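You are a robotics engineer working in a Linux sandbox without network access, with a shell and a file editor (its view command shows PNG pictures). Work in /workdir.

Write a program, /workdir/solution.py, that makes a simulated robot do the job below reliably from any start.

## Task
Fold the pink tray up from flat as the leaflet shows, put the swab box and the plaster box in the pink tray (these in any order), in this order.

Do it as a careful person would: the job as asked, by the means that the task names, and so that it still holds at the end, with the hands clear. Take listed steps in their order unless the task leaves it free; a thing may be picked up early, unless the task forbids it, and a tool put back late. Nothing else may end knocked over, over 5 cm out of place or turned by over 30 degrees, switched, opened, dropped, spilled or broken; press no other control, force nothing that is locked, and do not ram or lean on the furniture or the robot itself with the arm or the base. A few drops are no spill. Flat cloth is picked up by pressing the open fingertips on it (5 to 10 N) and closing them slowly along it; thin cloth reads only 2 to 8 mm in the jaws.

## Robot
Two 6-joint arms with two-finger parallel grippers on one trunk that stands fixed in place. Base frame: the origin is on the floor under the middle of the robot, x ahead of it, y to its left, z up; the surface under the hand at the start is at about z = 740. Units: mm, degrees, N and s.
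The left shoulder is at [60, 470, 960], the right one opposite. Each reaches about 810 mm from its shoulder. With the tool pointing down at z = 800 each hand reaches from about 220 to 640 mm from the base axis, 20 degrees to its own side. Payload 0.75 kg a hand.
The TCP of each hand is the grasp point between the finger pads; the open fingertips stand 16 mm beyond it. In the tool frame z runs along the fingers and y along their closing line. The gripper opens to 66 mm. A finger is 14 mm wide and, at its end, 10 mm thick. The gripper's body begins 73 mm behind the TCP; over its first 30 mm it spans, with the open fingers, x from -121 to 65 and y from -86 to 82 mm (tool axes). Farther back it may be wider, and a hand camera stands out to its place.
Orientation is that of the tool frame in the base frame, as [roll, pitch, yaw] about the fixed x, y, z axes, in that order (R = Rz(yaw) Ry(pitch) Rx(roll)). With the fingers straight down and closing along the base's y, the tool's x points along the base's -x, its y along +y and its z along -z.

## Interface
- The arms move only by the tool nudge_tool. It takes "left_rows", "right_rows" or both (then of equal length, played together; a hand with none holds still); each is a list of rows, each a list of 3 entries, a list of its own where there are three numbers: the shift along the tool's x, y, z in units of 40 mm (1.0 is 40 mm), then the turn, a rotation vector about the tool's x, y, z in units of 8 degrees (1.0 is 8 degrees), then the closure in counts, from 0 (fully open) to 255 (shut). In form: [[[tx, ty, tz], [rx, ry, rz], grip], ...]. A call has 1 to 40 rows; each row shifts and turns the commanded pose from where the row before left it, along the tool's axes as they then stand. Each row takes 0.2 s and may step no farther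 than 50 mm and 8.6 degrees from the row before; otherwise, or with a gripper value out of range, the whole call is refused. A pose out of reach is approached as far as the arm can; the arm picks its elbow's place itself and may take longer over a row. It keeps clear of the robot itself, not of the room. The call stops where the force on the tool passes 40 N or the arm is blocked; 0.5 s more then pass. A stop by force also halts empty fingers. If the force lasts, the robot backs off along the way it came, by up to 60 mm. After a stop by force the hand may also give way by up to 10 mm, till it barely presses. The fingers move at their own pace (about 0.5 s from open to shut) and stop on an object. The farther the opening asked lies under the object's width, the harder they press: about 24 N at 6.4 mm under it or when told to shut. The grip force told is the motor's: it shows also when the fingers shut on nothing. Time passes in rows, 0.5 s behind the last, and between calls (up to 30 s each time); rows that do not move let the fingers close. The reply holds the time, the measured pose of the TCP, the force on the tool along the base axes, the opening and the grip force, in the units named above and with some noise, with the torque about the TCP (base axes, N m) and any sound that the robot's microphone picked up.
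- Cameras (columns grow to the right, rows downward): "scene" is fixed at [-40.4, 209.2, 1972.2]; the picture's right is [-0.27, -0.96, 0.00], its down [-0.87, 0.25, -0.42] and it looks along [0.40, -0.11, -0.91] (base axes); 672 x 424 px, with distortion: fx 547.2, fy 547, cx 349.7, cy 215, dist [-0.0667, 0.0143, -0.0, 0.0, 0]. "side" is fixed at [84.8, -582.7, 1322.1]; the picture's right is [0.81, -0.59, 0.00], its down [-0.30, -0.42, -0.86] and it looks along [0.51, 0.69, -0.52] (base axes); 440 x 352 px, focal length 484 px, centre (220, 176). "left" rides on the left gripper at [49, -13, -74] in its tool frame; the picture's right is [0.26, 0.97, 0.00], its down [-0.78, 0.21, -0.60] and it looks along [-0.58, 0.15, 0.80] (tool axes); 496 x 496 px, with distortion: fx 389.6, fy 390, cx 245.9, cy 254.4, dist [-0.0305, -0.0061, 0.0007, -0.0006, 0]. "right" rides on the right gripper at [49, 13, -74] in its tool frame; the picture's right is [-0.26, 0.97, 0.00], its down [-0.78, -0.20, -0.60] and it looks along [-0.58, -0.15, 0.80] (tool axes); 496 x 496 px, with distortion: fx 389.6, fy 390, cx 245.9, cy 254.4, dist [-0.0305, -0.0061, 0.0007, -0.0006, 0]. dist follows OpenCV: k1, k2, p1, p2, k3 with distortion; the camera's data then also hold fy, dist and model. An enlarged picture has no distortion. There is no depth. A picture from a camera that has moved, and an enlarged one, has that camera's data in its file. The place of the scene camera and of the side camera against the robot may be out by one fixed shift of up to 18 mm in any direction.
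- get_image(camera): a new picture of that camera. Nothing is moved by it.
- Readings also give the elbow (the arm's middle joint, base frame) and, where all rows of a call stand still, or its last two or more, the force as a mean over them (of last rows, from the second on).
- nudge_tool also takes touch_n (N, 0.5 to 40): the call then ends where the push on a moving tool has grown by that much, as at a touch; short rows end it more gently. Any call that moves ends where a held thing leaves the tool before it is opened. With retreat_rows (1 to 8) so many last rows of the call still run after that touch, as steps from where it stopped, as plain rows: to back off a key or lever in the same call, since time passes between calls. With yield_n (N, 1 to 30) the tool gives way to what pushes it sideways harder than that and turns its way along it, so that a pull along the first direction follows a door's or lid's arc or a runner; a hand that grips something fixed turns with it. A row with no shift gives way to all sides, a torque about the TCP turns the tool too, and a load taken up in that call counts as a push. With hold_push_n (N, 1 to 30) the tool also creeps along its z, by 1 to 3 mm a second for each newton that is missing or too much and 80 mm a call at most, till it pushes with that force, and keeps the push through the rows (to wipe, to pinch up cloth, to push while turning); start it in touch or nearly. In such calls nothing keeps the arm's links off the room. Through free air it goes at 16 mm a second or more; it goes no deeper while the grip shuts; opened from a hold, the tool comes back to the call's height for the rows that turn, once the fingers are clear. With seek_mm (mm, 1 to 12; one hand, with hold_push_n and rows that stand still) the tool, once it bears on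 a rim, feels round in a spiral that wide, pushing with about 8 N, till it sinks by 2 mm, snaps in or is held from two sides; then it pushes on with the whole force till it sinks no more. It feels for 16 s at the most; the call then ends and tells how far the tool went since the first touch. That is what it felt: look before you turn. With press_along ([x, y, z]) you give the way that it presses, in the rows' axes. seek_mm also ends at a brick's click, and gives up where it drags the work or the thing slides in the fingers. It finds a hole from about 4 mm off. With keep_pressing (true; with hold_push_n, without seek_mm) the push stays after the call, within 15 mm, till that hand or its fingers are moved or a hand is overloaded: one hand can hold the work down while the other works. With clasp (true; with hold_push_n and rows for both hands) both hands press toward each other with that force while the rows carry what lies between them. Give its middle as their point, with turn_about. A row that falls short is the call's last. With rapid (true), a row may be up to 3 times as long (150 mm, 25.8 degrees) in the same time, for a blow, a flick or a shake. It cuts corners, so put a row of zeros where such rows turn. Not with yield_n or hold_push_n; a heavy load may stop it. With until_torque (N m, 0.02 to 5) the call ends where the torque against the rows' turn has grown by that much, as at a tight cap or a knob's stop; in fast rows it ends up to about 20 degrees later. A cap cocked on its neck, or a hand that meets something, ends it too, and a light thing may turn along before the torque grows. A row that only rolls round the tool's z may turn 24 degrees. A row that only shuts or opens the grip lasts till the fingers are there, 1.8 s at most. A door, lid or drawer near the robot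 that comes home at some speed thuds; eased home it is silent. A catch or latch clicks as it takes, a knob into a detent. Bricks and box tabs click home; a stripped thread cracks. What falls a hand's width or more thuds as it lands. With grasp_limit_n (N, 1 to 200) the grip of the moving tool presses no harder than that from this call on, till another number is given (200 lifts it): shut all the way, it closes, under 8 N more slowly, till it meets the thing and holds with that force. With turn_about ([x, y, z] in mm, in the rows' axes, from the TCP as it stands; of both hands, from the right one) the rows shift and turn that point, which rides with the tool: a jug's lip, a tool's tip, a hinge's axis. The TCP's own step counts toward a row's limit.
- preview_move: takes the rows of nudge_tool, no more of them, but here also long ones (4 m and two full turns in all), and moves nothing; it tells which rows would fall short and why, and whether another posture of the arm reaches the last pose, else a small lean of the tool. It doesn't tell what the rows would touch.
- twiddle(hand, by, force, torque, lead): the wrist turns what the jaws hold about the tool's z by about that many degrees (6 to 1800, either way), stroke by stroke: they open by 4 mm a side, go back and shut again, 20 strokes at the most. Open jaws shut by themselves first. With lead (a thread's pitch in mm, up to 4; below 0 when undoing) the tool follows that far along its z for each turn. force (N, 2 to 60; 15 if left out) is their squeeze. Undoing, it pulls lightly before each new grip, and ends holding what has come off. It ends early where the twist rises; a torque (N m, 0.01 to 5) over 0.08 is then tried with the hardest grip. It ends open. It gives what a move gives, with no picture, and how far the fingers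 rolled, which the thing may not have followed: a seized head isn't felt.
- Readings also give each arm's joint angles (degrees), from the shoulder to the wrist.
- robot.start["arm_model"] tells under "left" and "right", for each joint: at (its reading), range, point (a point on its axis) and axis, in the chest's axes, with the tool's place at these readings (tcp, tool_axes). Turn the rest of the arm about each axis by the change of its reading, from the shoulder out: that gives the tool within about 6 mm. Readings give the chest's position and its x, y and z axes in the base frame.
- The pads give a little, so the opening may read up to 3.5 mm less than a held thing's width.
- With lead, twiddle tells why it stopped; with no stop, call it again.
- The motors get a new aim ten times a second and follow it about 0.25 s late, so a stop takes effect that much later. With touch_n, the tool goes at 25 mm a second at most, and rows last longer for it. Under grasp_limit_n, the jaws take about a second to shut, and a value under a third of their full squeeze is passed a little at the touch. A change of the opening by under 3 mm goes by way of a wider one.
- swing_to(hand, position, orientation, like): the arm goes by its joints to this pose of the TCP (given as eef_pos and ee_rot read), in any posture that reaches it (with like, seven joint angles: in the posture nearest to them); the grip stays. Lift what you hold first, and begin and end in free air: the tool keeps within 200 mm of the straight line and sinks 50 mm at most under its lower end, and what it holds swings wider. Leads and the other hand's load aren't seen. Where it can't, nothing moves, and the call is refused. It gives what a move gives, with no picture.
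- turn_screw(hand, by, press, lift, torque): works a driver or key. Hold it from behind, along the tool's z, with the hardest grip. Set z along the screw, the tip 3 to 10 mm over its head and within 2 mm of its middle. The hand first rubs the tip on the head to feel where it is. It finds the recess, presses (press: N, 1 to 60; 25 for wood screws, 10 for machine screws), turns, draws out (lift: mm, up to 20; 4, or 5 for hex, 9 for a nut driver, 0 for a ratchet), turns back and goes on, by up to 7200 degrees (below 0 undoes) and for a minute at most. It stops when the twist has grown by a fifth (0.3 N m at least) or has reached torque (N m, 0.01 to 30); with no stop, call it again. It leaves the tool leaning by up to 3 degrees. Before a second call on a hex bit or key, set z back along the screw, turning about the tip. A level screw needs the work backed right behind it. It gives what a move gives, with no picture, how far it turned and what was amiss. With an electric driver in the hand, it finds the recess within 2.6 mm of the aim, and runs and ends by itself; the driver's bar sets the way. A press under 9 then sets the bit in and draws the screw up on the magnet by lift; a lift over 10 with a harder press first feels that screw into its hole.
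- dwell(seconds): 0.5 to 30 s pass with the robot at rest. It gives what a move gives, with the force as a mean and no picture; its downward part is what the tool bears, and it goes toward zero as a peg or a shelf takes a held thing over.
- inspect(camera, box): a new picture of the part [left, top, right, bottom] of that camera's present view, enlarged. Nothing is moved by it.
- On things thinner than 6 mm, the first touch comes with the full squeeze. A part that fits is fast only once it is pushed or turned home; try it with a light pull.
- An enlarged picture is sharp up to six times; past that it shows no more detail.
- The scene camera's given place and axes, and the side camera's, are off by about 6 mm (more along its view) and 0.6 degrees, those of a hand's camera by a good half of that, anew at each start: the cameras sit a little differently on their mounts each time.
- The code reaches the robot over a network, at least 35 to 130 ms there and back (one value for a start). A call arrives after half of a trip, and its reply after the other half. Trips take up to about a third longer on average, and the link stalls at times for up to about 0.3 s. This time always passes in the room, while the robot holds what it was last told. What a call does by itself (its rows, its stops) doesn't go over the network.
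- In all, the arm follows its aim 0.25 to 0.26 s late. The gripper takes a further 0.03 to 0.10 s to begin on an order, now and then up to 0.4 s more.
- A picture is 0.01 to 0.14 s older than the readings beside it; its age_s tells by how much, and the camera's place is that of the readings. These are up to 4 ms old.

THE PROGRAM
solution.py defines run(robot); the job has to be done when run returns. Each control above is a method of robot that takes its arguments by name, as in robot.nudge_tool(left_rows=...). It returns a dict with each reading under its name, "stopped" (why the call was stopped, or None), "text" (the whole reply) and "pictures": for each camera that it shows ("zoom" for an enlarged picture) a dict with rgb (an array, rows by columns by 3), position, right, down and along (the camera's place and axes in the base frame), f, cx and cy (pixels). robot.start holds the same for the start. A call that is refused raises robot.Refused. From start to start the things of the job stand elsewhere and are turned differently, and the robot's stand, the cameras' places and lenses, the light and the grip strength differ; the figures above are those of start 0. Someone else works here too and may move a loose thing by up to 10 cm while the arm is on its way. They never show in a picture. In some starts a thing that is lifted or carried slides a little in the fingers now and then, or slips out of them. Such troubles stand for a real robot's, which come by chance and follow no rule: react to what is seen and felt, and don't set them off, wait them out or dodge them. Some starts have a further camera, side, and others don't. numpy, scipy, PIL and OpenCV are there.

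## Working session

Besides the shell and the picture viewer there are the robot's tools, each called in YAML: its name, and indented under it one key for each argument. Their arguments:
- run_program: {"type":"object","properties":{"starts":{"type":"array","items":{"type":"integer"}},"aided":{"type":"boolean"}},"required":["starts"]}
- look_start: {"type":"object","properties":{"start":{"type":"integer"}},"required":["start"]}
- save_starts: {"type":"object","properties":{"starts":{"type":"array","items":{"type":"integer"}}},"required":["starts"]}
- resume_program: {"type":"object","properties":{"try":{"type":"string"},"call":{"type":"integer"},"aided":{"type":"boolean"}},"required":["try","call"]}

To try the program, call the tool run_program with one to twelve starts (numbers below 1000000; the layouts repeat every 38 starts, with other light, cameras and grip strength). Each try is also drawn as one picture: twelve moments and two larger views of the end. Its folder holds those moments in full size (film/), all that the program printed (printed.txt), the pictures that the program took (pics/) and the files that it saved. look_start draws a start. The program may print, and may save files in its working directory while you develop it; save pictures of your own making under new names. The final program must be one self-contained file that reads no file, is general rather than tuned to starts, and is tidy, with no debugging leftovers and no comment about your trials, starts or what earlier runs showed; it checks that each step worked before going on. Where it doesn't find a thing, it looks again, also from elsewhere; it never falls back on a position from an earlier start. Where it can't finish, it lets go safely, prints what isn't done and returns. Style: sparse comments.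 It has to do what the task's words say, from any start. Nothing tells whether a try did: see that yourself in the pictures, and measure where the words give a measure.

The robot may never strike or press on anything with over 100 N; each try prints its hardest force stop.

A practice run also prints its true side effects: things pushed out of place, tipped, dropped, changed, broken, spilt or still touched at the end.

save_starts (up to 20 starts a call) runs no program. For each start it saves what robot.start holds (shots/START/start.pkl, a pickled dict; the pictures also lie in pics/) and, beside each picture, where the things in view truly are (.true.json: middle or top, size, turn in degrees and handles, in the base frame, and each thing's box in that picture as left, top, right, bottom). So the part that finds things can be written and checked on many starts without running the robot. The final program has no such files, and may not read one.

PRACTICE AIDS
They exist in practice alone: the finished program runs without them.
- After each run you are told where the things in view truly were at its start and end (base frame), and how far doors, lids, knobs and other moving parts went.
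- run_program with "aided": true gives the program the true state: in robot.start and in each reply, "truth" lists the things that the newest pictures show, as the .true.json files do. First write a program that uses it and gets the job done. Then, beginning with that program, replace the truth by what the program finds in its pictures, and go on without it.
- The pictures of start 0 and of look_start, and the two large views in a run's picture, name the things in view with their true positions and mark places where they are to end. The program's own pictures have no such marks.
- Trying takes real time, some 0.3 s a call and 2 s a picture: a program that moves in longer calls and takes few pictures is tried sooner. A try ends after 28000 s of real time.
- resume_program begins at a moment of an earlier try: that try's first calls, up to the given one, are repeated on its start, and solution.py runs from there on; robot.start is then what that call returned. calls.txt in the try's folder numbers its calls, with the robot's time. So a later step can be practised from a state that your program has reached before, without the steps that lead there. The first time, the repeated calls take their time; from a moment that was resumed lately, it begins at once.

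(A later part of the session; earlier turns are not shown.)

```bash
cd /workdir && cat src/a_core.py
```

```text
"""Folds the pink tray from its flat blank and packs the two boxes into it."""
import itertools
import re

import cv2
import numpy as np
from scipy import ndimage
from scipy.spatial.transform import Rotation

TABLE = 740.
X, Y, Z = np.eye(3)
TCP, TIP = 0 * Z, 16 * Z
SIGNS = (-1, 1)


class Trouble(Exception):
    """A step cannot go on."""


class OutOfReach(Trouble):
    pass


def turn(degrees):
    return Rotation.from_rotvec(np.radians(degrees)).as_matrix()


def turn_of(matrix):
    return np.degrees(Rotation.from_matrix(matrix).as_rotvec())


def sin(degrees):
    return np.sin(np.radians(degrees))


def cos(degrees):
    return np.cos(np.radians(degrees))


def about_y(a):
    return np.array([[cos(a), 0, sin(a)], [0, 1, 0], [-sin(a), 0, cos(a)]])


def about_z(a):
    return np.array([[cos(a), -sin(a), 0], [sin(a), cos(a), 0], [0, 0, 1]])


def unit(vector):
    return vector / np.linalg.norm(vector)


class Frame:
    """A place on the table with axes u and v. Side -1 mirrors u, so that one stroke serves both arms."""

    def __init__(self, pose, side=1):
        self.pose, self.side = np.array(pose[:3], float), side
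        self.origin = np.array([pose[0], pose[1], TABLE])
        self.axes = about_z(pose[2]) * [side, 1, 1]

    def __call__(self, *point):
        return self.world(np.array(point, float))

    def world(self, points):
        return self.origin + points @ self.axes.T

    def local(self, points):
        return (points - self.origin) @ self.axes

    def tool(self, heading, lean_u=0, lean_v=0):
        """Fingers down, camera side toward heading, wrist leaning by so many degrees."""
        return self.axes @ turn([-lean_v, lean_u, 0]) @ about_z(heading) * [1, -self.side, -1]


def corner(tool, toward=-Z):
    """The corner or edge of the shut fingertips that lies farthest toward a direction."""
    return TIP + np.clip(toward @ tool * 30, -1, 1) * [6.5, 8.5, 0]


# ---------------------------------------------------------------- arms

UPPER_ARM, FOREARM, HAND = np.array([59.5, 0, 300]), 300., 199.8
LOWEST = np.array([-170, -100, 16, -150, 6, -171])
HIGHEST = np.array([170, 67, 172, 150, 122, 171])
GIVE = np.array([.34, .16, .16, .9, .29, 1.8])
PLAY = np.array([.08, .85, .2, .2, .25, .2])
DRAG = np.array([.07, .16, .2, .08, .12, .05])
HAND_BODY = np.array([(x, y, -78) for x in range(-130, 81, 15) for y in range(-90, 91, 15) if min(abs(x), abs(y)) < 36])


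def chain(q):
    """Joint places and axes, TCP and tool axes, all from the shoulder."""
    waist = about_z(q[0])
    upper = waist @ about_y(q[1])
    fore = upper @ about_y(q[2])
    rolled = fore @ about_z(q[3])
    tool = rolled @ about_y(q[4]) @ about_z(q[5])
    elbow = upper @ UPPER_ARM
    wrist = elbow + FOREARM * fore[:, 2]
    places = np.array([0 * Z, 0 * Z, elbow, elbow, wrist, wrist])
    axes = np.array([Z, waist[:, 1], waist[:, 1], fore[:, 2], rolled[:, 1], tool[:, 2]])
    return places, axes, wrist + HAND * tool[:, 2], tool


def joints_for(tcp, tool):
    wrist = tcp - HAND * tool[:, 2]
    upper = np.linalg.norm(UPPER_ARM)
    bend = (wrist @ wrist - upper ** 2 - FOREARM ** 2) / (2 * upper * FOREARM)
    bend = np.degrees(np.arccos(np.clip(bend, -1, 1)))
    waist, slope, inner, crank = np.degrees(np.arctan2(
        [wrist[1], np.hypot(*wrist[:2]), FOREARM * sin(bend), UPPER_ARM[0]],
        [wrist[0], wrist[2], upper + FOREARM * cos(bend), UPPER_ARM[2]]))
    m = (about_z(waist) @ about_y(slope - inner + bend)).T @ tool
    hand = np.arctan2([m[1, 2], np.hypot(m[0, 2], m[1, 2]), m[2, 1]], [m[0, 2], m[2, 2], -m[2, 0]])
    return np.r_[waist, slope - inner - crank, bend + crank, np.degrees(hand)]


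def torques(q, force, torque=np.zeros(3)):
    places, axes, tcp, _ = chain(q)
    return np.cross(axes, tcp - places) @ force / 1000 + axes @ torque


def weight_torques(q):
    places, axes, _, tool = chain(q)
    masses = ((8, places[2] / 2, 1), (7.5, (places[2] + places[4]) / 2, 2), (10, places[4] + 110 * tool[:, 2], 4))
    arms = sum(n * (np.arange(6) <= last)[:, None] * (middle - places) for n, middle, last in masses)
    return (axes * np.cross(arms, -Z)).sum(1) / 1000


class Arm:
    """Plans in true coordinates and offsets joint errors, play and softness in its commands."""

    def __init__(self, name, reply):
        self.name = name
        self.side = -1 if name == 'left' else 1
        self.shoulder = np.array(reply['chest position']) + [60, -470 * self.side, 0]
        self.gaze = np.array(reply['pictures'][name]['along'])
        self.errors = np.zeros(21)
        self.play, self.slack, self.plan = PLAY.copy(), np.zeros(6), []
        self.pin, self.woods = None, []
        self.read(reply)
        self.gaze = self.gaze @ self.read_pose[1]
        self.command = self.sent = self.aim = self.q
        self.bend = np.zeros(6)
        self.opening, self.push = self.told = self.width, np.zeros(3)

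    def read(self, reply):
        get = lambda key: np.array(reply[f'{self.name}_{key}'], float)
        self.read_pose = get('eef_pos'), Rotation.from_euler('xyz', get('ee_rot'), degrees=True).as_matrix()
        self.q = joints_for(self.read_pose[0] - self.shoulder, self.read_pose[1])
        self.force, self.torque, self.width = get('contact_force'), get('ft_torque'), float(get('width'))

    def pose(self, q=None, errors=None):
        q = self.q if q is None else q
        e = self.errors if errors is None else errors
        tcp, tool = chain(q + e[:6] + e[6:12] * weight_torques(q))[2:]
        return self.shoulder + e[12:15] + tcp, tool

    def point(self, at=TIP, q=None):
        tcp, tool = self.pose(q)
        return tcp + tool @ at

    def solve(self, point, tool, at=TIP, give=22):
        """Joint angles; where the arm is too short the wrist leans up to give degrees toward the shoulder."""
        e = self.errors
        axis = unit(np.cross(point - self.shoulder, Z))
        for lean in np.arange(0, give + .1, .25):
            leaning = turn(lean * axis) @ tool
            q = joints_for(point - leaning @ at - self.shoulder - e[12:15], leaning)
            q = q - e[:6] - e[6:12] * weight_torques(q)
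            if q[1] < HIGHEST[1] - 2 and q[2] > LOWEST[2] + 5:
                break
        return q

    def outline(self, point, tool):
        """Points that stand for the gripper and the forearm."""
        places, _, tcp, tool = chain(self.solve(point, tool))
        links = np.linspace(tcp, places[4], 8), np.linspace(places[4], places[2], 8)
        return self.shoulder + np.concatenate([tcp + HAND_BODY @ tool.T, *links])

    def reaches(self, q, margin=0):
        return bool((q > LOWEST + margin).all() and (q < HIGHEST - margin).all())

    def add(self, q, opening=None, push=None):
        if not self.reaches(q):
            raise OutOfReach(f'the {self.name} hand cannot reach its work')
        self.aim = q
        self.opening = self.opening if opening is None else opening
        self.push = self.push if push is None else np.array(push, float)
        self.plan.append((q, self.opening, self.push))

    def line(self, point=None, tool=None, at=TIP, opening=None, push=None, step=20, rows=1):
        start, before, opened, pushed = self.point(at, self.aim), self.pose(self.aim)[1], self.opening, self.push
        shift = 0 * start if point is None else point - start
        spin = 0 * start if tool is None else turn_of(before.T @ tool)
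        more = 0 * start if push is None else push - pushed
        rows = int(np.ceil(max(rows, np.linalg.norm(shift) / step, np.linalg.norm(spin) / 5, np.linalg.norm(more) / 4)))
        for k in np.arange(1, rows + 1) / rows:
            self.add(self.solve(start + k * shift, before @ turn(k * spin), at),
                     None if opening is None else opened + k * (opening - opened), pushed + k * more)

    def swing(self, point, tool, at=TIP, opening=None):
        """A quick straight move through free air; the hand turns the way its joints allow."""
        start, first, last = self.point(at, self.aim), self.aim, self.solve(point, tool, at)
        change = np.abs(last - first)
        rows = int(np.ceil(max(1, np.linalg.norm(point - start) / 28, change[:3].max() / 4, change.max() / 6)))
        for k in np.arange(1, rows + 1) / rows:
            between = self.pose(first + k * (last - first))[1]
            self.add(self.solve(start + k * (point - start), between, at), opening, 0 * Z)

    def rise(self, height, step=15):
        point, self.pin = self.point(q=self.aim), None
        if self.push.any():
            point = self.point()
            self.line(point, push=self.push * Z, rows=2)
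            self.line(point + Z, push=0 * Z, rows=3)
        if point[2] < TABLE + height:
            self.line(np.r_[point[:2], TABLE + height], step=step)

    def wait(self, rows):
        for _ in range(rows):
            self.add(self.aim)

    def row(self, q, opening, push):
        bend = GIVE * torques(q, push)
        loading = (bend - self.bend) * (np.abs(bend) > np.abs(self.bend))
        self.slack = np.clip(self.slack + (q - self.sent + loading) / (.3 if push.any() else .12), -1, 1)
        self.sent, self.bend, self.told = q, bend, (opening, push)
        command = q + bend + (self.play + DRAG) * self.slack
        place, axes = chain(self.command)[2:]
        while True:
            tcp, tool = chain(command)[2:]
            shift, spin = (tcp - place) @ axes / 40, turn_of(axes.T @ tool) / 8
            if np.linalg.norm(shift) < 1.2 and np.linalg.norm(spin) < 1.05:
                break
            command = command + .1 * (self.command - command)
        self.command = command
        return [shift.tolist(), spin.tolist(), int(np.clip(round(255 * (1 - opening / 66)), 0, 255))]

    def forget(self):
        """Drops what is planned but not yet sent."""
        self.plan = []
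        self.aim, self.opening, self.push = self.sent, *self.told

    def learn(self, cut_short):
        if cut_short:
            self.command = self.sent = self.q
            self.slack, self.bend, self.told = np.zeros(6), np.zeros(6), (self.told[0], np.zeros(3))
            self.forget()
        if cut_short or self.push.any():
            return
        bent = GIVE * torques(self.q, self.force, self.torque)
        miss = (self.q - bent - self.command + self.play * self.slack) / (1 + (bent / .4) ** 2)
        self.command = self.command + .3 * miss
        self.play = np.clip(self.play - .1 * miss * self.slack, 0, 1.5)


class Body:
    def __init__(self, robot):
        self.robot, self.clicks = robot, 0
        self.arms = Arm('left', robot.start), Arm('right', robot.start)

    def on(self, side):
        return self.arms[int(side > 0)]

    def call(self, control, **arguments):
        try:
            reply = getattr(self.robot, control)(**arguments)
        except self.robot.Refused as refusal:
            raise Trouble(f'{control} was refused ({refusal})')
        self.clicks += sum(line.count('click') for line in reply['text'].splitlines() if line.startswith('heard'))
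        return reply

    def move(self, harmless=None, jolts=2):
        """Plays both arms' plans together. A stop is trouble, unless it is harmless or a jolt to a pinning finger."""
        busy = [arm for arm in self.arms if arm.plan]
        length = max((len(arm.plan) for arm in busy), default=0)
        plans = {arm: arm.plan + arm.plan[-1:] * (length - len(arm.plan)) for arm in busy}
        for arm in busy:
            arm.plan = []
        for first in range(0, length, 40):
            rows = {f'{arm.name}_rows': [arm.row(*step) for step in plans[arm][first:first + 40]] for arm in busy}
            reply = self.call('nudge_tool', **rows)
            cut_short = reply['stopped'] or ('out of reach' in reply['text'] and 'out of reach')
            for arm in self.arms:
                arm.read(reply)
                if reply['stopped'] or arm in busy:
                    arm.learn(cut_short)
            if not cut_short:
                continue
            holder = next((arm for arm in self.arms if arm.pin), None)
            if holder and jolts:
                for share in .25, .5, .75, 1:
                    holder.add(holder.pin[0], 0, share * holder.pin[1])
                self.move(jolts=0)
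                jolt = re.search(rf'row (\d+) \({holder.name} hand\): the force', cut_short)
                if jolt and holder not in busy:
                    for step in plans[busy[0]][first + int(jolt[1]) - 1:]:
                        busy[0].add(*step)
                    return self.move(harmless, jolts - 1)
            if harmless and harmless in cut_short:
                return False
            raise Trouble(f'a move was cut short ({cut_short})')
        return True
```

```bash
cd /workdir && cat src/b_see.py
```

```text
# ---------------------------------------------------------------- shapes

CARD, WALL = 1.6, 47.2
HALF_LENGTH, HALF_WIDTH, EAR_HINGE, INSIDE = 90.8, 61., 88.4, 85.
PANELS = np.array([46.9, 4.8, 46.3])
EAR = np.array([(0, 2.5), (0, 45.6), (32.6, 43.6), (57.5, 30), (57.5, 6.3), (53.6, 2.5)])
FLAP = [np.array(half + [(r, -v) for r, v in half[::-1]]) for half in (
    [(0, 62.5), (46.9, 62.5)], [(0, 60), (4.8, 59)],
    [(0, 59), (46.3, 55.7), (46.3, 44), (48.3, 42.5), (48.3, 22.5), (46.3, 21)])]
QUARTER = np.array([(0, 108.2), (89, 108.2), (89, 106.6), (121, 104.6), (145.9, 91), (145.9, 67.3), (142, 63.5),
                    (138.7, 63.5), (138.7, 59), (188.8, 55.7), (188.8, 44.5), (190.8, 42.5), (190.8, 22.5),
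                    (188.8, 20.5), (188.8, 0)])
SLOT = np.array([(84.8, 19.7), (84.8, 45.4), (88.5, 45.4), (88.5, 19.7), (84.8, 19.7)])
OUTLINE = np.concatenate([np.stack([loop[:-1], loop[1:]], 1) for u in SIGNS for v in SIGNS
                          for loop in ((QUARTER * [u, v])[::u * v], (SLOT * [u, v])[::u * v])])
SQUARE = np.array([(1, 1, 0), (1, -1, 0), (-1, -1, 0), (-1, 1, 0)])

# A tray is x, y, yaw and its hinges; ends are -1 (front) and 1 (back), sides -1 (left) and 1 (right).
WALLS = {-1: 3, 1: 4}
EARS = {(-1, -1): 5, (-1, 1): 6, (1, -1): 7, (1, 1): 8}
FLAPS = {-1: [9, 10, 11], 1: [12, 13, 14]}
LEAST = np.r_[[-np.inf] * 3, 0, 0, [-50] * 4, np.zeros(6)]
FLAP_STATES = [(a, 2 * a, 0) for a in range(0, 22, 2)] + [
    (30, 50, 5), (30, 70, 30), (50, 55, 10), (50, 80, 45), (70, 60, 15), (70, 90, 45), (85, 95, 55), (88, 55, 123),
    (50, 40, 65), (30, 130, 30), (90, 88, 92)]

# A box is x, y, yaw and its size as it lies.
BOXES = ('swab box', 'plaster box')
SIZES = [(54, 86, 36), (36, 86, 54), (36, 54, 86)]
ON_RIM = (54, 86, 72)


def tray_shape(tray):
    """The card's faces and the cut edges that may face up."""
    faces, cuts = [SQUARE * [HALF_LENGTH, HALF_WIDTH, 0]], []
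    for end in SIGNS:
        a, foot = tray[WALLS[end]], end * HALF_WIDTH * Y
        up, inward = np.array([0, end * cos(a), sin(a)]), np.array([0, -end * sin(a), cos(a)])
        faces.append(foot + np.array([(-89, 0), (-89, WALL), (89, WALL), (89, 0)]) @ [X, up])
        cuts.append(faces[-1][1:3])
        for side in SIGNS:
            b = tray[EARS[end, side]]
            faces.append(foot + side * EAR_HINGE * X + EAR @ [side * cos(b) * X + sin(b) * inward, up])
            if tray[FLAPS[side]].sum() < 140:
                cuts.append(faces[-1][1:4])
    for side in SIGNS:
        foot = side * HALF_LENGTH * X
        for outline, length, a in zip(FLAP, PANELS, np.cumsum(tray[FLAPS[side]])):
            way = np.array([side * cos(a), 0, sin(a)])
            faces.append(foot + outline @ [way, Y])
            foot = foot + length * way
    frame = Frame(tray)
    return [[frame.world(points + CARD / 2 * Z) for points in part] for part in (faces, cuts)]


def box_shape(box):
    low = Frame(box).world(SQUARE * box[3:] / 2)
    top = low + box[5] * Z
    return [top] + [np.array([low[i - 1], low[i], top[i], top[i - 1]]) for i in range(4)], []


def footprint(box, margin=0):
    grid = np.array(list(itertools.product(np.linspace(-1, 1, 5), np.linspace(-1, 1, 7), [0])))
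    return Frame(box).world(grid * (box[3:] / 2 + margin))


def flap_edge(angles):
    """How far the free edge of a side flap lies out from its foot, and how high."""
    return PANELS @ cos(np.cumsum(angles)), PANELS @ sin(np.cumsum(angles))


# ---------------------------------------------------------------- pictures

WOOD = np.array([.22, -.39], np.float32)
TINTS = {'wood': (0, 0), 'tray': (.11, .43), 'swab box': (-.53, .12), 'plaster box': (.19, -.22),
         'grey': (-.22, .39), 'yellow': (-.08, -.6)}
CELL = 4
MAP = np.stack(np.meshgrid(np.arange(180., 720, CELL), np.arange(-480., 481, CELL), [TABLE], indexing='ij'), 3)[:, :, 0]


def blur(image, sigma):
    return cv2.GaussianBlur(image.astype(np.float32), (0, 0), sigma)


def distance_to(mask):
    return cv2.distanceTransform(np.uint8(mask == 0), cv2.DIST_L2, 3)


class View:
    """A picture, its camera, and how much each pixel looks like each thing (-1 to 1)."""

    def __init__(self, picture, woods, shift=0):
        f, rgb = picture['f'], picture['rgb']
        self.lens = np.array([[f, 0, picture['cx']], [0, picture.get('fy', f), picture['cy']], [0, 0, 1.]])
        if 'dist' in picture:
            rgb = cv2.undistort(rgb, self.lens, np.array(picture['dist'], float))
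        self.place = np.array(picture['position'], float) + shift
        self.axes = Rotation.from_matrix(np.stack([picture[k] for k in ('right', 'down', 'along')], 1)).as_matrix()
        self.scale = f * abs(self.axes[2, 2]) / (self.place[2] - TABLE)
        self.image = blur(rgb, .8) + 3
        tint, light = np.log(self.image[..., ::2] / self.image[..., 1:2]), self.image.mean(2)
        wood, bright = WOOD, 80
        for _ in range(4):
            near = (np.linalg.norm(tint[::4, ::4] - wood, axis=2) < .2) & (light[::4, ::4] > 35)
            if near.sum() > 200:
                wood, bright = np.median(tint[::4, ::4][near], 0), np.median(light[::4, ::4][near])
        woods.append(wood)
        tint, light = tint - np.median(woods, 0), light / bright
        far = np.array([np.hypot(tint[..., 0] - red, tint[..., 1] - blue) for red, blue in TINTS.values()])
        sure = np.clip(light * 6 - 1.8, 0, 1)
        self.like = {name: sure * np.clip(10 * (np.delete(far, i, 0).min(0) - far[i]), -1, 1)
                     for i, name in enumerate(TINTS)}
        white = (tint[..., 1] > .12) & (tint[..., 0] < -.04) & (light > 1.1)
        gap = cv2.getStructuringElement(cv2.MORPH_ELLIPSE, (2 * int(1.5 + 3 * self.scale) + 1,) * 2)
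        for name in BOXES:
            colour = blur(self.like[name], 2 * self.scale) > .6
            self.like[name][white & (distance_to(colour) < 26 * self.scale)] = .4
            self.like[name] = cv2.morphologyEx(self.like[name], cv2.MORPH_CLOSE, gap)
            self.like['tray'][self.like[name] > .35] = 0
        self.strange = (far[0] > .25) | (light < .35)
        grey = rgb.mean(2)
        self.rough = np.minimum(blur(np.abs(blur(grey, .6) - blur(grey, 1.6)), 1.2) / bright / .06, 1)

    def pixels(self, points):
        seen = (points - self.place) @ self.axes @ self.lens.T
        return seen[..., :2] / np.maximum(seen[..., 2:], 1)

    def sample(self, image, points):
        return ndimage.map_coordinates(image, np.moveaxis(self.pixels(points), -1, 0)[::-1], order=0)

    def on_card(self, pixels):
        rays = np.c_[pixels, np.ones(len(pixels))] @ np.linalg.inv(self.lens).T @ self.axes.T
        return self.place + rays * (TABLE + CARD - self.place[2]) / np.minimum(rays[:, 2:], -1e-3)

    def masks(self, shape):
        faces, cuts = ([np.round(self.pixels(points).clip(-9e3, 9e3) * 16).astype(np.int32) for points in part]
                       for part in shape)
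        inside, edges = np.zeros((2, *self.rough.shape), np.uint8)
        for face in faces:
            cv2.fillPoly(inside, [face], 1, shift=4)
        cv2.polylines(edges, cuts, False, 1, shift=4)
        return inside, edges

    def score(self, name, shape):
        inside, edges = self.masks(shape)
        return sum(cv2.mean(image, mask)[0] * cv2.countNonZero(mask) * weight
                   for image, mask, weight in ((self.like[name], inside, 1), (self.rough, edges, 6)))

    def match(self, name, shape):
        """Near 1 where the thing's colour fills a shape and ends with it."""
        away, like = distance_to(self.masks(shape)[0]) / self.scale, self.like[name]
        inside, around = like[away == 0], like[(away > 4) & (away < 20)]
        return (inside.sum() - 2 * (around > .6).sum()) / max(np.abs(inside).sum(), .3 * inside.size, 99)

    def peaks(self, name, height, width):
        """Where on the table a thing's colour lies thickest, best first."""
        heap = blur(self.sample(self.like[name], MAP + height * Z).clip(0), width / CELL)
        for _ in range(3):
            spot = MAP[np.unravel_index(heap.argmax(), heap.shape)]
            heap[np.linalg.norm(MAP - spot, axis=2) < 4 * width] = 0
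            yield spot[:2]

    def rim(self):
        """Pixels where card meets wood, and the outward direction at each."""
        card = ndimage.binary_opening(self.like['tray'] > 0, iterations=2)
        loops = cv2.findContours(np.uint8(card), cv2.RETR_LIST, cv2.CHAIN_APPROX_NONE)[0]
        spots = np.concatenate([np.zeros((0, 2), int)] + [loop[::3, 0] for loop in loops if len(loop) > 25])
        spots = spots[((spots > 6) & (spots < np.array(card.shape[::-1]) - 7)).all(1)]
        out = -np.stack(np.gradient(blur(card, 2))[::-1], 2)[spots[:, 1], spots[:, 0]]
        out /= np.linalg.norm(out, axis=1, keepdims=True) + 1e-9
        steps = np.arange(-6, 6.1, .5)
        across = np.moveaxis(spots[:, None] + steps[:, None] * out[:, None], 2, 0)[::-1]
        wood = ndimage.map_coordinates(np.float32(~self.strange), across, order=0)[:, 16:].mean(1) > .45
        fall = np.maximum(-np.diff(ndimage.map_coordinates(self.image[..., 2], across, order=1)), 0)
        fall = fall ** 2 * (np.abs(np.arange(24) - 3 - fall[:, 3:-5].argmax(1)[:, None]) <= 3)
        offset = fall @ (steps[:-1] + .25) / (fall.sum(1) + 1e-9)
        return (spots + offset[:, None] * out)[wood], out[wood]


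class HandView(View):
    def __init__(self, picture, arm):
        super().__init__(picture, arm.woods)
        tcp, tool = arm.read_pose
        self.arm, self.q, self.mount = arm, arm.q, ((self.place - tcp) @ tool, tool.T @ self.axes)
        self.aim(arm.errors)

    def aim(self, errors):
        tcp, tool = self.arm.pose(self.q, errors)
        self.place, self.axes = tcp + tool @ (self.mount[0] + errors[15:18]), tool @ self.mount[1] @ turn(errors[18:])
        return self


def climb(score, guess, reach, scans=()):
    """The best state near a guess; scans give whole ranges to try as well."""
    best = np.array(guess, float)
    top = score(best)

    def attempt(index, values):
        nonlocal best, top
        for value in values:
            trial = best.copy()
            trial[index] = value
            worth = score(trial)
            if worth > top:
                best, top = trial, worth

    for shrink in 1, .7, .5, .3, .2, .12, .06:
        for index, values in scans if shrink > .4 else ():
            attempt(index, values)
        for index in np.flatnonzero(reach):
            attempt(index, best[index] + np.array([-1, -.4, .4, 1]) * reach[index] * shrink)
    return best


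def fit_box(view, name, box, sizes=()):
    turns = [np.r_[yaw, size] for size in sizes or [box[3:]] for yaw in box[2] + np.arange(-84, 90, 12)]
    return climb(lambda box: view.score(name, box_shape(box)), box, [12, 12, 8, 0, 0, 0], [([2, 3, 4, 5], turns)])


# An arm's errors: joint offsets, sag of the joints, shift of its foot, shift and turn of its camera.
DOUBT = np.r_[[1.5] * 6, 1e-3, .12, .2, .5, .5, 1e-3, 15, 15, 4, 3, 3, 3, .4, .4, .4]


def fit_errors(arm, sights, touches):
    """The errors that bring a hand's views of the flat blank onto its outline, or None."""
    along = OUTLINE[:, 1] - OUTLINE[:, 0]
    lengths = np.linalg.norm(along, axis=1)
    along /= lengths[:, None]
    normals = along @ [[0, 1], [-1, 0]]
    rims = [view.rim() for view, _ in sights]

    def overlap(errors):
        return sum(view.aim(errors).score('tray', tray_shape(tray)) for view, tray in sights)

    def spots(errors, step=0):
        return np.concatenate([Frame(tray).local(view.aim(errors).on_card(pixels + step * out))[:, :2]
                               for (view, tray), (pixels, out) in zip(sights, rims)])

    def misses(errors):
        heights = [tcp[2] + tool[2] @ corner(tool) - TABLE - CARD for tcp, tool in (arm.pose(q, errors) for q in touches)]
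        return np.r_[((spots(errors) - OUTLINE[nearest, 0]) * normals[nearest]).sum(1) / pixel, heights]

    errors = arm.errors
    if sum(len(pixels) for pixels, _ in rims) < 100:
        return None
    if not errors.any():
        errors = climb(overlap, errors, np.r_[np.zeros(5), 3, np.zeros(6), 20, 20, np.zeros(7)])
    for width in 30, 20, 14, 10, 7, 5, 3, 2, 1.5, 1, 1, 1:
        seen = spots(errors)
        out = spots(errors, 1) - seen
        size = np.linalg.norm(out, axis=1) + 1e-9
        gaps = seen[:, None] - OUTLINE[:, 0]
        gaps -= np.clip((gaps * along).sum(2), 0, lengths)[..., None] * along
        gaps = np.linalg.norm(gaps, axis=2) + 200 * (out @ normals.T < .3 * size[:, None])
        nearest = gaps.argmin(1)
        pixel = np.maximum((out * normals[nearest]).sum(1), .3 * size)
        gaps, miss = gaps.min(1) / pixel, misses(errors)
        slopes = np.stack([(misses(errors + step) - miss) * 1e3 for step in np.diag(DOUBT) * 1e-3], 1)
        trusted = slopes.T * np.r_[1 / (1 + (gaps / width) ** 2) ** 2 / (12 * width ** 2), [2] * len(touches)]
        errors = errors - DOUBT * np.linalg.solve(trusted @ slopes + np.eye(len(DOUBT)), trusted @ miss + errors / DOUBT)
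    return errors if (gaps < 2).mean() > .35 and np.abs(errors / DOUBT).max() < 6 else None


# ---------------------------------------------------------------- looking

LEVEL = (0, 0, -90)
CALIBRATION = ((0, -5, 0, 70, -30, 150), (-45, 10, -10, 70, -20, 120), (-90, 25, 0, 90, -20, 130),
               (-135, 15, 15, 60, -50, 130), (-180, 25, 0, 60, -40, 110), (-175, 5, -10, 70, 20, 120),
               (-265, 5, -5, 110, 30, 120))


class Eyes:
    """Keeps the places of the tray and the boxes, in the scene camera's frame, and matches the arms to it."""

    def __init__(self, body):
        self.body, self.shift, self.woods = body, np.zeros(3), []
        self.tray, self.locked, self.boxes, self.fallen = np.zeros(15), [], {}, set()
        self.sights, self.touches = ({arm: [] for arm in body.arms} for _ in range(2))

    def aside(self, arm):
        level = Frame(LEVEL, arm.side)
        spot = level(400, 285, 170)
        if np.linalg.norm(arm.point(q=arm.aim) - spot) > 40:
            arm.rise(110)
            arm.swing(spot, level.tool(-90, 4))

    def park(self):
        for arm in self.body.arms:
            self.aside(arm)
        self.body.move()

    def scene(self):
        self.whole = View(self.body.call('get_image', camera='scene')['pictures']['scene'], self.woods, self.shift)
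        return self.whole

    def zoom(self, points):
        spots, size = self.whole.pixels(points), self.whole.rough.shape[::-1]
        low = np.clip(spots.min(0) - 8, 0, np.subtract(size, 40))
        box = np.r_[low, np.clip(spots.max(0) + 8, low + 40, size)].astype(int).tolist()
        return View(self.body.call('inspect', camera='scene', box=box)['pictures']['zoom'], self.woods, self.shift)

    def glance(self, arm):
        return HandView(self.body.call('get_image', camera=arm.name)['pictures'][arm.name], arm)

    def from_hand(self, arm, point, tool):
        for _ in range(20):
            if arm.reaches(arm.solve(point, tool, give=12), 2):
                break
            point = point + 15 * unit((arm.shoulder - point) * [1, 1, 0])
        arm.swing(point, tool, opening=66)
        arm.wait(1)
        self.body.move()
        return self.glance(arm)

    def peek(self, arm, target, tool, distance=185):
        """A slanting view of a place."""
        arm.rise(110)
        return self.from_hand(arm, np.maximum(target - distance * tool @ arm.gaze, [300, -999, TABLE + 125]), tool)

    def overviews(self):
        yield self.scene()
        for u, arm in itertools.product((60, 230), self.body.arms):
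            level = Frame(LEVEL, arm.side)
            view = self.peek(arm, level(u, 500, 0), level.tool(-75), 280)
            self.park()
            yield view

    def zoom_tray(self):
        ends = np.concatenate([SQUARE * [205, 70, 0], SQUARE * [150, 115, 0], SQUARE * [190, 100, 0] + 50 * Z])
        return self.zoom(Frame(self.tray).world(ends))

    def fit_tray(self, scans=(), slant=None):
        view = self.zoom_tray()
        axes = slant and slant.axes

        def score(state):
            if (state[:15] < LEAST).any():
                return -np.inf
            shape = tray_shape(state)
            if not slant:
                return view.score('tray', shape)
            slant.axes = axes @ turn([*state[15:], 0])
            return view.score('tray', shape) + slant.score('tray', shape)

        # A hinge that lies flat is freed only by the scan after a stroke on it.
        reach = np.r_[6, 6, 2, 6 * (self.tray[3:] != 0), [.4 * bool(slant)] * 2]
        reach[self.locked] = 0
        for index, _ in scans:
            reach[index] = 6
        start = np.r_[self.tray, 0, 0]
        state = climb(score, start, reach, scans)
        if view.match('tray', tray_shape(state)) < .93:
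            shifted = climb(score, start, np.r_[35, 35, 10, np.zeros(14)], scans)
            state = max(state, climb(score, shifted, reach, scans), key=score)
        self.tray = state[:15]
        return view.match('tray', tray_shape(self.tray)) > .65

    def find_tray(self, scans=()):
        for view in self.overviews():
            self.tray[:3] = *next(view.peaks('tray', 0, 60)), -90
            self.tray = climb(lambda tray: view.score('tray', tray_shape(tray)), self.tray,
                              np.r_[40, 40, 20, np.zeros(12)], [(2, np.arange(-174, 0, 8))])
            if self.fit_tray(scans):
                return
        raise Trouble('the tray cannot be made out')

    def follow_tray(self, scans=(), slant=None):
        self.park()
        before = self.tray.copy()
        if not self.fit_tray(scans, slant):
            self.tray = before.copy()
            self.find_tray(scans)
        if np.abs(self.tray - before)[:2].max() > 12:
            self.fit_tray(scans, slant)

    def flap_in_hand(self, arm, angles):
        """The tray, with the flap that this hand is folding, as the hand's own camera sees it."""
        view, tray, reach = self.glance(arm), self.tray.copy(), np.r_[2, 2, np.zeros(13)]
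        tray[FLAPS[arm.side]], reach[FLAPS[arm.side]] = angles, (8, 8, 0)
        return climb(lambda tray: view.score('tray', tray_shape(tray)), tray, reach)

    def gauge(self):
        """The blank's known size tells how far off the scene camera really is."""
        view = self.zoom_tray()
        place, ray = view.place, unit(Frame(self.tray).origin - view.place)

        def score(state):
            view.place = place + state[15] * ray
            return view.score('tray', tray_shape(state))

        state = climb(score, np.r_[self.tray, 0], np.r_[3, 3, 1, np.zeros(12), 20])
        self.tray, self.shift = state[:15], self.shift + state[15] * ray

    def within(self, points, margin=0):
        return (np.abs(Frame(self.tray).local(points)[:, :2]) - margin < [HALF_LENGTH, HALF_WIDTH]).all(1)

    def survey(self):
        """Finds the boxes, and marks in the scene picture whatever else stands about."""
        missing = list(BOXES)
        for view in self.overviews():
            for name in list(missing):
                sizes = SIZES if name in self.fallen else SIZES[:1]
                fits = [fit_box(view, name, np.r_[spot, 0, sizes[0]]) for spot in view.peaks(name, 30, 18)]
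                box = max(fits, key=lambda box: view.match(name, box_shape(box)))
                near = self.zoom(Frame(box).world(SQUARE * 80 + 20 * Z)) if view is self.whole else view
                box = fit_box(near, name, box, sizes)
                if name in self.fallen and 0 < self.within(footprint(box, -8)).mean() < 1:
                    box = fit_box(near, name, np.r_[box[:3], ON_RIM])
                if near.match(name, box_shape(box)) > .45:
                    self.boxes[name] = box
                    missing.remove(name)
            if not missing:
                break
        else:
            raise Trouble(f'the {missing[0]} cannot be found')
        known = sum(self.whole.masks(shape)[0] for shape in (tray_shape(self.tray), *map(box_shape, self.boxes.values())))
        others = self.whole.strange & (distance_to(known) > 7 * self.whole.scale)
        not_leaflet = np.maximum(self.whole.like['grey'], self.whole.like['tray']) <= 0
        self.clutter = np.uint8(ndimage.binary_opening(others, np.ones((2, 2))))
        self.things = np.uint8(distance_to(ndimage.binary_opening(others & not_leaflet, np.ones((3, 3)))) < 4)

    def cluttered(self, points):
        return self.whole.sample(self.clutter, points) > 0

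    def risk(self, point, tool):
        """Grows with how much of the gripper's body, where it is low, seems to stand over other things."""
        body = point + (HAND_BODY - TIP) @ tool.T
        return 6 * int(self.whole.sample(self.things, body[body[:, 2] < TABLE + 150]).sum())

    def calibrate(self, arm, closely):
        before = self.tray.copy()
        tray, level = Frame(before, arm.side), Frame(LEVEL, arm.side)
        if closely:
            views = [self.from_hand(arm, tray(*stance[3:]), tray.tool(*stance[:3])) for stance in CALIBRATION]
        else:
            views = [self.peek(arm, tray(100, 0, 0), level.tool(*stance), 160)
                     for stance in ((-20, 0, 0), (-90, 15, -5), (-170, 15, 0))]
        self.follow_tray()
        if np.abs(self.tray - before).max() > 3:
            return False
        sights = self.sights[arm] + [(view, (before + self.tray) / 2) for view in views]
        errors = fit_errors(arm, sights, self.touches[arm])
        if errors is not None:
            arm.errors, self.sights[arm] = errors, sights
        return errors is not None
```

```bash
cd /workdir && sed -n 1,340p src/c_work.py
```

```text
# ---------------------------------------------------------------- strokes

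BENCH_X, GRIP_DEPTH, CARRY = 382, 17, 72
FOOT = np.array([HALF_LENGTH, 0, CARD / 2])

# Place and stance of a finger that pins the blank while a box is slid off it.
ASIDE = 70, -35, -90, 15, -8

# A flap as it rolls over: outer wall, top, inner wall; the finger's reach along it, its lean and the jaws' slack.
ROLL = np.array([(33, 50, 11, 32, -2, 60), (58, 50, 10, 32, 6, 60), (80, 50, 10, 32, 10, 60),
                 (88, 58, 10, 32, 2, 60), (89, 80, 11, 32, 1, 30), (89, 97, 16, 32, 1, 12),
                 (89, 103, 30, 33, 1, 4), (90, 102, 45, 40, 0, 1), (89, 100, 56, 49, 1, 0)], float)


def slope(angle):
    return np.array([cos(angle), 0, sin(angle)])


def inward(tray):
    """The tool's axis toward the tray's middle while a hand works on a flap."""
    return np.sign(-tray.axes[:, 0] @ tray.tool(90)[:, 1]) * Y


class Hands:
    def __init__(self, body, eyes):
        self.body, self.eyes, self.move = body, eyes, body.move
        self.unseen = np.zeros(6)

    def other(self, arm):
        return self.body.on(-arm.side)

    def let_go(self):
        for _ in range(4):
            try:
                for arm in self.body.arms:
                    arm.forget()
                for arm in sorted(self.body.arms, key=lambda arm: bool(arm.pin)):
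                    if arm.opening > 0 and arm.point()[2] < TABLE + 90:
                        arm.line(opening=66)
                        arm.wait(3)
                    arm.rise(90, 8)
                    self.move()
                return self.eyes.park()
            except Trouble as trouble:
                print(f'Backing off: {trouble}')
        raise Trouble('the hands do not come free')

    def press(self, arms, force, height):
        for _ in range(6):
            for arm in arms:
                at = corner(arm.pose(arm.aim)[1])
                arm.line(np.r_[arm.point(at, arm.aim)[:2], arm.point(at)[2] - .5], at=at, push=-force * Z, rows=4, step=3)
            self.move()
            if min(arm.point()[2] for arm in arms) < TABLE + height - 20:
                break
            if all(arm.force[2] > .6 * force and abs(arm.point()[2] - arm.point(q=arm.aim)[2]) < 2 for arm in arms):
                return
        raise Trouble('the fingers do not feel what they should press on')

    def slide(self, arms, start, goal, force):
        """Moves what the fingertips press on from one pose to another."""
        at = {arm: corner(arm.pose(arm.aim)[1]) for arm in arms}
        spot = {arm: Frame(start).local(arm.point(at[arm])) for arm in arms}
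        load, lag = dict.fromkeys(arms, force), dict.fromkeys(arms, 0 * Z)
        steps = int(max(np.linalg.norm(Frame(goal)(*p) - Frame(start)(*p)) for p in spot.values()) / 6) + 1
        last, jolts = Frame(start), 0
        for k in np.r_[.2, .5, 1:steps + 1, steps, steps]:
            frame = Frame(start[:3] + (goal[:3] - start[:3]) * k / steps)
            for arm in arms:
                way, behind = ((f(*spot[arm]) - arm.point(at[arm])) * [1, 1, 0] for f in (frame, last))
                lag[arm] = np.clip(lag[arm] + .4 * behind, -5, 5)
                load[arm] += np.clip(.5 * (1.2 * force - arm.force[2]), -5, 3)
                push = -load[arm] * Z + min(k + .5, 1.5) * .35 * force * way / (np.linalg.norm(way) + 1)
                arm.line(frame(*spot[arm]) + lag[arm], at=at[arm], push=push, rows=2)
            if not self.move('force' if jolts < 2 else None):
                jolts, load, lag = jolts + 1, dict.fromkeys(arms, force), dict.fromkeys(arms, 0 * Z)
            last = frame

    def drag(self, goal):
        tray, arms = self.eyes.tray, self.body.arms
        span = 52 if tray[3:].max() > 45 else 95
        for arm in arms:
            frame, tool = Frame(tray, arm.side), Frame(LEVEL, arm.side).tool(-90, 20, -8)
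            arm.swing(frame(span, 0, 85), tool, corner(tool), 0)
            arm.line(frame(span, 0, 8), at=corner(tool), step=10)
        self.move()
        self.press(arms, 10, CARD)
        first = [arm.q for arm in arms]
        self.slide(arms, tray, goal, 7.5)
        for arm, q in zip(arms, first):
            self.eyes.touches[arm] += [q, arm.q]
        tray[:3] = goal

    def hold(self, arm, u, v, force, *stance):
        """Pins the tray's floor; gives the tray's frame as the other arm will meet it."""
        tray = Frame(self.eyes.tray, arm.side)
        tool = tray.tool(*stance)
        at = corner(tool)
        arm.swing(tray(u, v, 85), tool, at, 0)
        arm.line(tray(u, v, 12), at=at, step=12)
        arm.line(tray(u, v, CARD), at=at, step=3)
        arm.wait(1)
        arm.line(push=-force * Z, rows=5)
        self.move()
        if arm.point(at)[2] > TABLE + 12:
            raise Trouble('the holding finger does not reach the floor')
        arm.pin = arm.aim, arm.push
        return Frame(tray.pose + 2.7 * unit((tray.origin - arm.shoulder) * [1, 1, 0]), -arm.side)

    def lift_edge(self, arm, edge, tool, at, start, end, preload, aside=0, brace=4):
        """Presses the shut fingers against a cut edge and carries it up; edge(angle) is its point and direction."""
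        point, way = edge(start)
        out, height = unit(way * [1, 1, 0]), point[2] - TABLE
        below = min(height + 1.5, 16) * Z
        arm.swing(np.r_[point[:2], TABLE + 80] + 9 * out, tool(start), at, 0)
        self.move()
        arm.line(point - below + 9 * out + 11 * Z, at=at, step=12)
        arm.line(point - below + 6.5 * out, at=at, step=3)
        arm.wait(1)
        self.move()
        if height < 12:
            below = (point - arm.point(at)) * Z
        arm.line(point - below, at=at, step=2, push=aside - preload * way)
        arm.wait(1)
        self.other(arm).line(push=self.other(arm).push + brace * out - .7 * aside, rows=3)
        self.move()
        for a in np.r_[start + np.arange(1, 14, 1.4), np.arange(start + 15, end, 3), end]:
            point, way = edge(a)
            arm.line(point - below, tool(a), at, push=(aside - preload * way) * np.clip((80 - a) / 45, 0, 1))
            if start < 28 and len(arm.plan) == 14:
                self.move()
        arm.wait(1)
        self.move()

    @staticmethod
    def wall_edge(tray, end, u):
        def edge(a, radius=WALL):
            way = np.array([0, end * cos(a), sin(a)])
            return tray.world([u, end * HALF_WIDTH, CARD / 2] + radius * way), tray.axes @ way
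        return edge

    def lift_wall(self, arm, end, preload):
        holder = self.other(arm)
        tray = self.hold(holder, 16, 3, 19, -105, 35, -10) if end > 0 else self.hold(holder, 8, 15, 19, -60, 41, 15)
        edge = self.wall_edge(tray, end, 16 if end > 0 else 12)

        def tool(a):
            return tray.tool(-180, np.interp(a, [30, 80], [20 if end > 0 else 12, 24]), -3 * end)

        at = corner(tool(0), -edge(0)[1] - Z)
        self.lift_edge(arm, edge, tool, at, self.eyes.tray[WALLS[end]], 72, preload, -2 * tray.axes[:, 0], 8 + 1.5 * end)
        for a, radius in (62, 54), (48, 58), (35, 62):
            arm.line(edge(a, radius)[0], at=at, push=0 * Z, step=9)
        arm.rise(75)
        self.move()

    def fold_wall(self, arm, end):
        """Bends a raised wall far past upright and holds it there just long enough to spring back to upright."""
        tray, start = self.hold(self.other(arm), 38, -35 * end, 13, -180, 24), self.eyes.tray[WALLS[end]]
        over, rest = (178, 10) if end > 0 else (168, 7)
        edge, tool = self.wall_edge(tray, end, 32), tray.tool(-180, 16, -3 * end)
        at = corner(tool, -edge(0)[1] - Z)
        self.lift_edge(arm, edge, lambda a: tool, at, start, max(start + 18, 90), 2 * (start < 50))
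        for a in np.linspace(95, over, 11):
            arm.line(edge(a, 33)[0] + .8 * edge(a - 90)[1], tray.tool(-174, 16, end * (a - 110) / 6), at,
                     push=np.clip((a - 100) / 6, 0, 9) * edge(a + 90)[1])
        arm.wait(rest if start < 72 else 1)
        self.move()
        for a in np.linspace(over, 75, 7):
            arm.line(edge(a, 33 + (over - a) / 4)[0], at=at, push=np.clip((a - 130) / 6, 0, 9) * edge(a + 90)[1])
        arm.rise(75)
        self.move()

    def fold_ear(self, arm, end, over):
        tray, start = self.hold(self.other(arm), 48, -38 * end, 16, -180, 26), self.eyes.tray[EARS[end, arm.side]]

        def stance(a, height, gap=0):
            way = np.array([-sin(a), -end * cos(a), 0])
            tool = tray.tool(-90, 4 - 16 * way[0], np.clip(-15 * way[1], -11, 6 if end > 0 else 15))
            point = [EAR_HINGE + 42 * cos(a), end * (HALF_WIDTH - 42 * sin(a)), height] - (gap + .8) * way
            return tray.world(point), tool, corner(tool, .035 * tray.axes @ way)

        arm.swing(*stance(start, 85, 19), opening=0)
        arm.line(*stance(start, 60, 19), step=9)
        arm.line(*stance(start, 14, 16), step=6)
        self.move()
        for a in np.linspace(start, over, int((over - start) / 7) + 2):
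            arm.line(*stance(a, np.interp(a, [0, 40, 90, 165], [14, 17, 17, 8])), step=5)
            if len(arm.plan) > 13:
                self.move()
        arm.wait(1)
        self.move()
        for a in np.linspace(over, 60, 9):
            arm.line(*stance(a, 9))
        arm.rise(75)
        self.move()

    def straighten(self, arm):
        tray = self.hold(self.other(arm), 45, 0, 18, -180, 22)
        for end in 1, -1:
            tool = tray.tool(-90, 18, 4 * end)
            at = corner(tool, -end * tray.axes[:, 1]) * [1, 0, 1]
            clear = end * (HALF_WIDTH + WALL * cos(self.eyes.tray[WALLS[end]]) + 18)
            arm.swing(tray(45, clear, 75), tool, at, 0)
            arm.line(tray(45, clear, 34), at=at, step=7)
            arm.line(tray(45, 56 * end, 34), at=at, step=4)
            arm.wait(1)
            self.move()
            arm.line(tray(45, 83 * end, 34), at=at, step=7)
            arm.rise(75)
            self.move()

    def lift_flap(self, arm, preload):
        tray, rest = self.hold(self.other(arm), -5, 0, 15, -180, 24), self.eyes.tray[FLAPS[arm.side]].cumsum()

        def edge(a):
            bent = rest + [np.interp(a, [0, 30, 75], [0, 17, 27]), np.interp(a, [0, 30, 75], [0, 24, 66]), a]
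            return tray(92.3 + PANELS @ cos(bent), 0, CARD / 2 + PANELS @ sin(bent)), tray.axes @ slope(bent[2])

        out, tool = tray.axes[:, 0], tray.tool(90, -4)
        at = corner(tool, -out) * [0, 1, 1]
        self.lift_edge(arm, edge, lambda a: tool, at, 0, 75 - rest[2], preload)
        arm.line(edge(58 - rest[2])[0] + 14 * out, at=at, push=0 * Z, step=5)
        arm.rise(85)
        self.move()

    @staticmethod
    def reach(arm, tray, point, lean, opening, thickness=8.5, heading=90, **pace):
        """Places the tip of the finger that is nearer the tray's middle."""
        arm.line(tray.world(point), tray.tool(heading, lean), TIP + inward(tray) * (opening / 2 + thickness), opening, **pace)

    def roll_along(self, arm, tray, path):
        for before, after in zip(path, path[1:]):
            for outer, top, inner, along, lean, slack in np.linspace(before, after, 5)[1:]:
                way, apex = outer + top + inner, FOOT + PANELS[0] * slope(outer)
                heel = 8.5 * (way > 180 - lean)
                point = apex + PANELS[1] * slope(outer + top) + (along - heel) * slope(way) + .8 * slope(way - 90)
                opening = np.clip((apex - point) @ slope(-lean) + .8 + slack, 6, 66)
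                self.reach(arm, tray, point, lean, opening, 8.5 - heel)
            self.move('left the tool')

    def roll_flap(self, arm):
        """A fingertip rolls a lifted flap over the ears and down into the tray."""
        tray, path = self.hold(self.other(arm), 44, 0, 15, -180, 24), ROLL.copy()
        far, high = flap_edge(self.eyes.tray[FLAPS[arm.side]])
        low = max(high - 12, 8)
        arm.swing(tray(HALF_LENGTH + far + 14, 0, 85), tray.tool(72, 12), TIP + 8.5 * inward(tray), 0)
        self.move()
        self.reach(arm, tray, [HALF_LENGTH + far + 14, 0, low], 12, 0, heading=72, step=7)
        self.reach(arm, tray, [HALF_LENGTH + far - 4, 0, low], 12, 0, heading=72, step=4)
        self.move()
        radius, first = np.hypot(far, high), np.degrees(np.arctan2(high, far))
        for k in np.linspace(0, 1, 12)[1:]:
            lean, edge = 12 - 14 * k, (radius + k * (min(radius, 83) - radius)) * slope(first + 4 + k * (58 - first))
            self.reach(arm, tray, HALF_LENGTH * X + edge - (12 - k) * slope(90 - lean), lean,
                       66 * np.clip(1.5 * k - .5, 0, 1), heading=72 + 18 * k)
        self.move()
        self.roll_along(arm, tray, path[:2])

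        # The finger sticks where it has met the card; the rest of the path has to suit that place.
        seen = self.eyes.flap_in_hand(arm, (55, 56, 11))
        outer = seen[FLAPS[arm.side][0]]
        if outer < 38:
            raise Trouble('the flap does not rise with the finger')
        finger = Frame(seen, arm.side).local(arm.point(TIP + inward(tray) * (arm.width / 2 + 8.5)))
        along = np.linalg.norm((finger - FOOT - PANELS[0] * slope(outer) - PANELS[1] * slope(outer + 56))[::2])
        path[2:-1, 3] += np.clip(along - 31, -10, 4)
        self.roll_along(arm, tray, path[1:])
        self.pinch_flap(arm, tray)

    def close_flap(self, arm):
        """Straddles a flap that has sprung half open again and closes it between both fingers."""
        tray, start = self.hold(self.other(arm), 50, 0, 15, -180, 26), self.eyes.tray[FLAPS[arm.side][0]]
        at = TIP - 31 * inward(tray)
        arc = [np.maximum(FOOT + 48 * slope(a) - 11 * Z, 3 * Z) for a in np.linspace(start, 88, 12)]
        arm.swing(tray(arc[0][0] + 8, 0, 90), tray.tool(90, 13), at, 62)
        arm.line(tray.world(arc[0] + 8 * X), at=at, step=7)
        self.move()
        for point in arc:
            arm.line(tray.world(point), at=at, step=4)
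        self.move()
        self.reach(arm, tray, FOOT + [-27, 0, 47], 15, 29, 0, rows=7)
        self.move()
        self.roll_along(arm, tray, ROLL[-4:] * [1, 1, 1, 1, 1, 0])
        self.pinch_flap(arm, tray)

    def pinch_flap(self, arm, tray):
        """Pinches a rolled flap's two walls together and strokes them down till the tabs click."""
        clicks = self.body.clicks

        def then(rest, *point, **line):
            arm.line(*point, **line)
            arm.wait(rest)
            self.move('left the tool')

        for force in 12, 17, 20:
            arm.line(tray(EAR_HINGE, 0, 12), tray.tool(90), opening=min(arm.opening, 10), rows=6)
            then(3, opening=0)
            if arm.width > 7.5:
                then(2, tray(EAR_HINGE, 0, 13), push=8 * Z, rows=4)
            then(1, arm.point(), push=0 * Z, rows=2)
            arm.line(arm.point() - 2 * Z, push=-force * Z, rows=4)
            then(4, opening=4)
            arm.line(arm.point(), push=0 * Z, rows=3)
            then(2, opening=10)
            if self.body.clicks >= clicks + 2:
                break
        then(2, arm.point(q=arm.aim) - 8 * tray.axes[:, 0] + 8 * Z, opening=66, rows=3)
        arm.rise(85)
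        self.move()

    def seat_tabs(self, arm, u, v, force):
        tray = Frame(self.eyes.tray, arm.side)
        arm.swing(tray(u, v, 80), tray.tool(-90, 2), opening=0)
        arm.line(tray(u, v, 51), step=6)
        self.move()
        self.press([arm], force, 48)
        arm.wait(2)
        self.move()
        arm.rise(75)
        self.move()

    def hover(self, arm, name, point, tool):
        """Looks at a box from just above it and gives its pose as this hand sees it."""
        arm.swing(point + 110 * Z - 30 * tool[:, 2], tool, opening=66)
        view, box = self.eyes.from_hand(arm, point - 45 * tool[:, 2] + 15 * Z, tool), self.eyes.boxes[name]
        seen = climb(lambda box: view.score(name, box_shape(box)), box, [12, 12, 2, 0, 0, 0])
        if view.match(name, box_shape(seen)) > .4 and np.abs(seen - box).max() < 14:
            return seen
        confirmed, self.unseen = np.abs(self.unseen - box).max() < 5, box
        if confirmed:
            return box
        raise Trouble(f'the {name} is not where it was')

    def slide_box(self, name, arm, tool, goal, on_blank):
        box = self.eyes.boxes[name]
        if on_blank:
            self.hold(self.other(arm), *ASIDE[:2], 17, *ASIDE[2:])
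        seen = self.hover(arm, name, Frame(box)(0, 0, box[5]), tool)
        top = Frame(seen)(0, 0, box[5]) - 8 * unit(Frame(goal).origin - Frame(box).origin)
```

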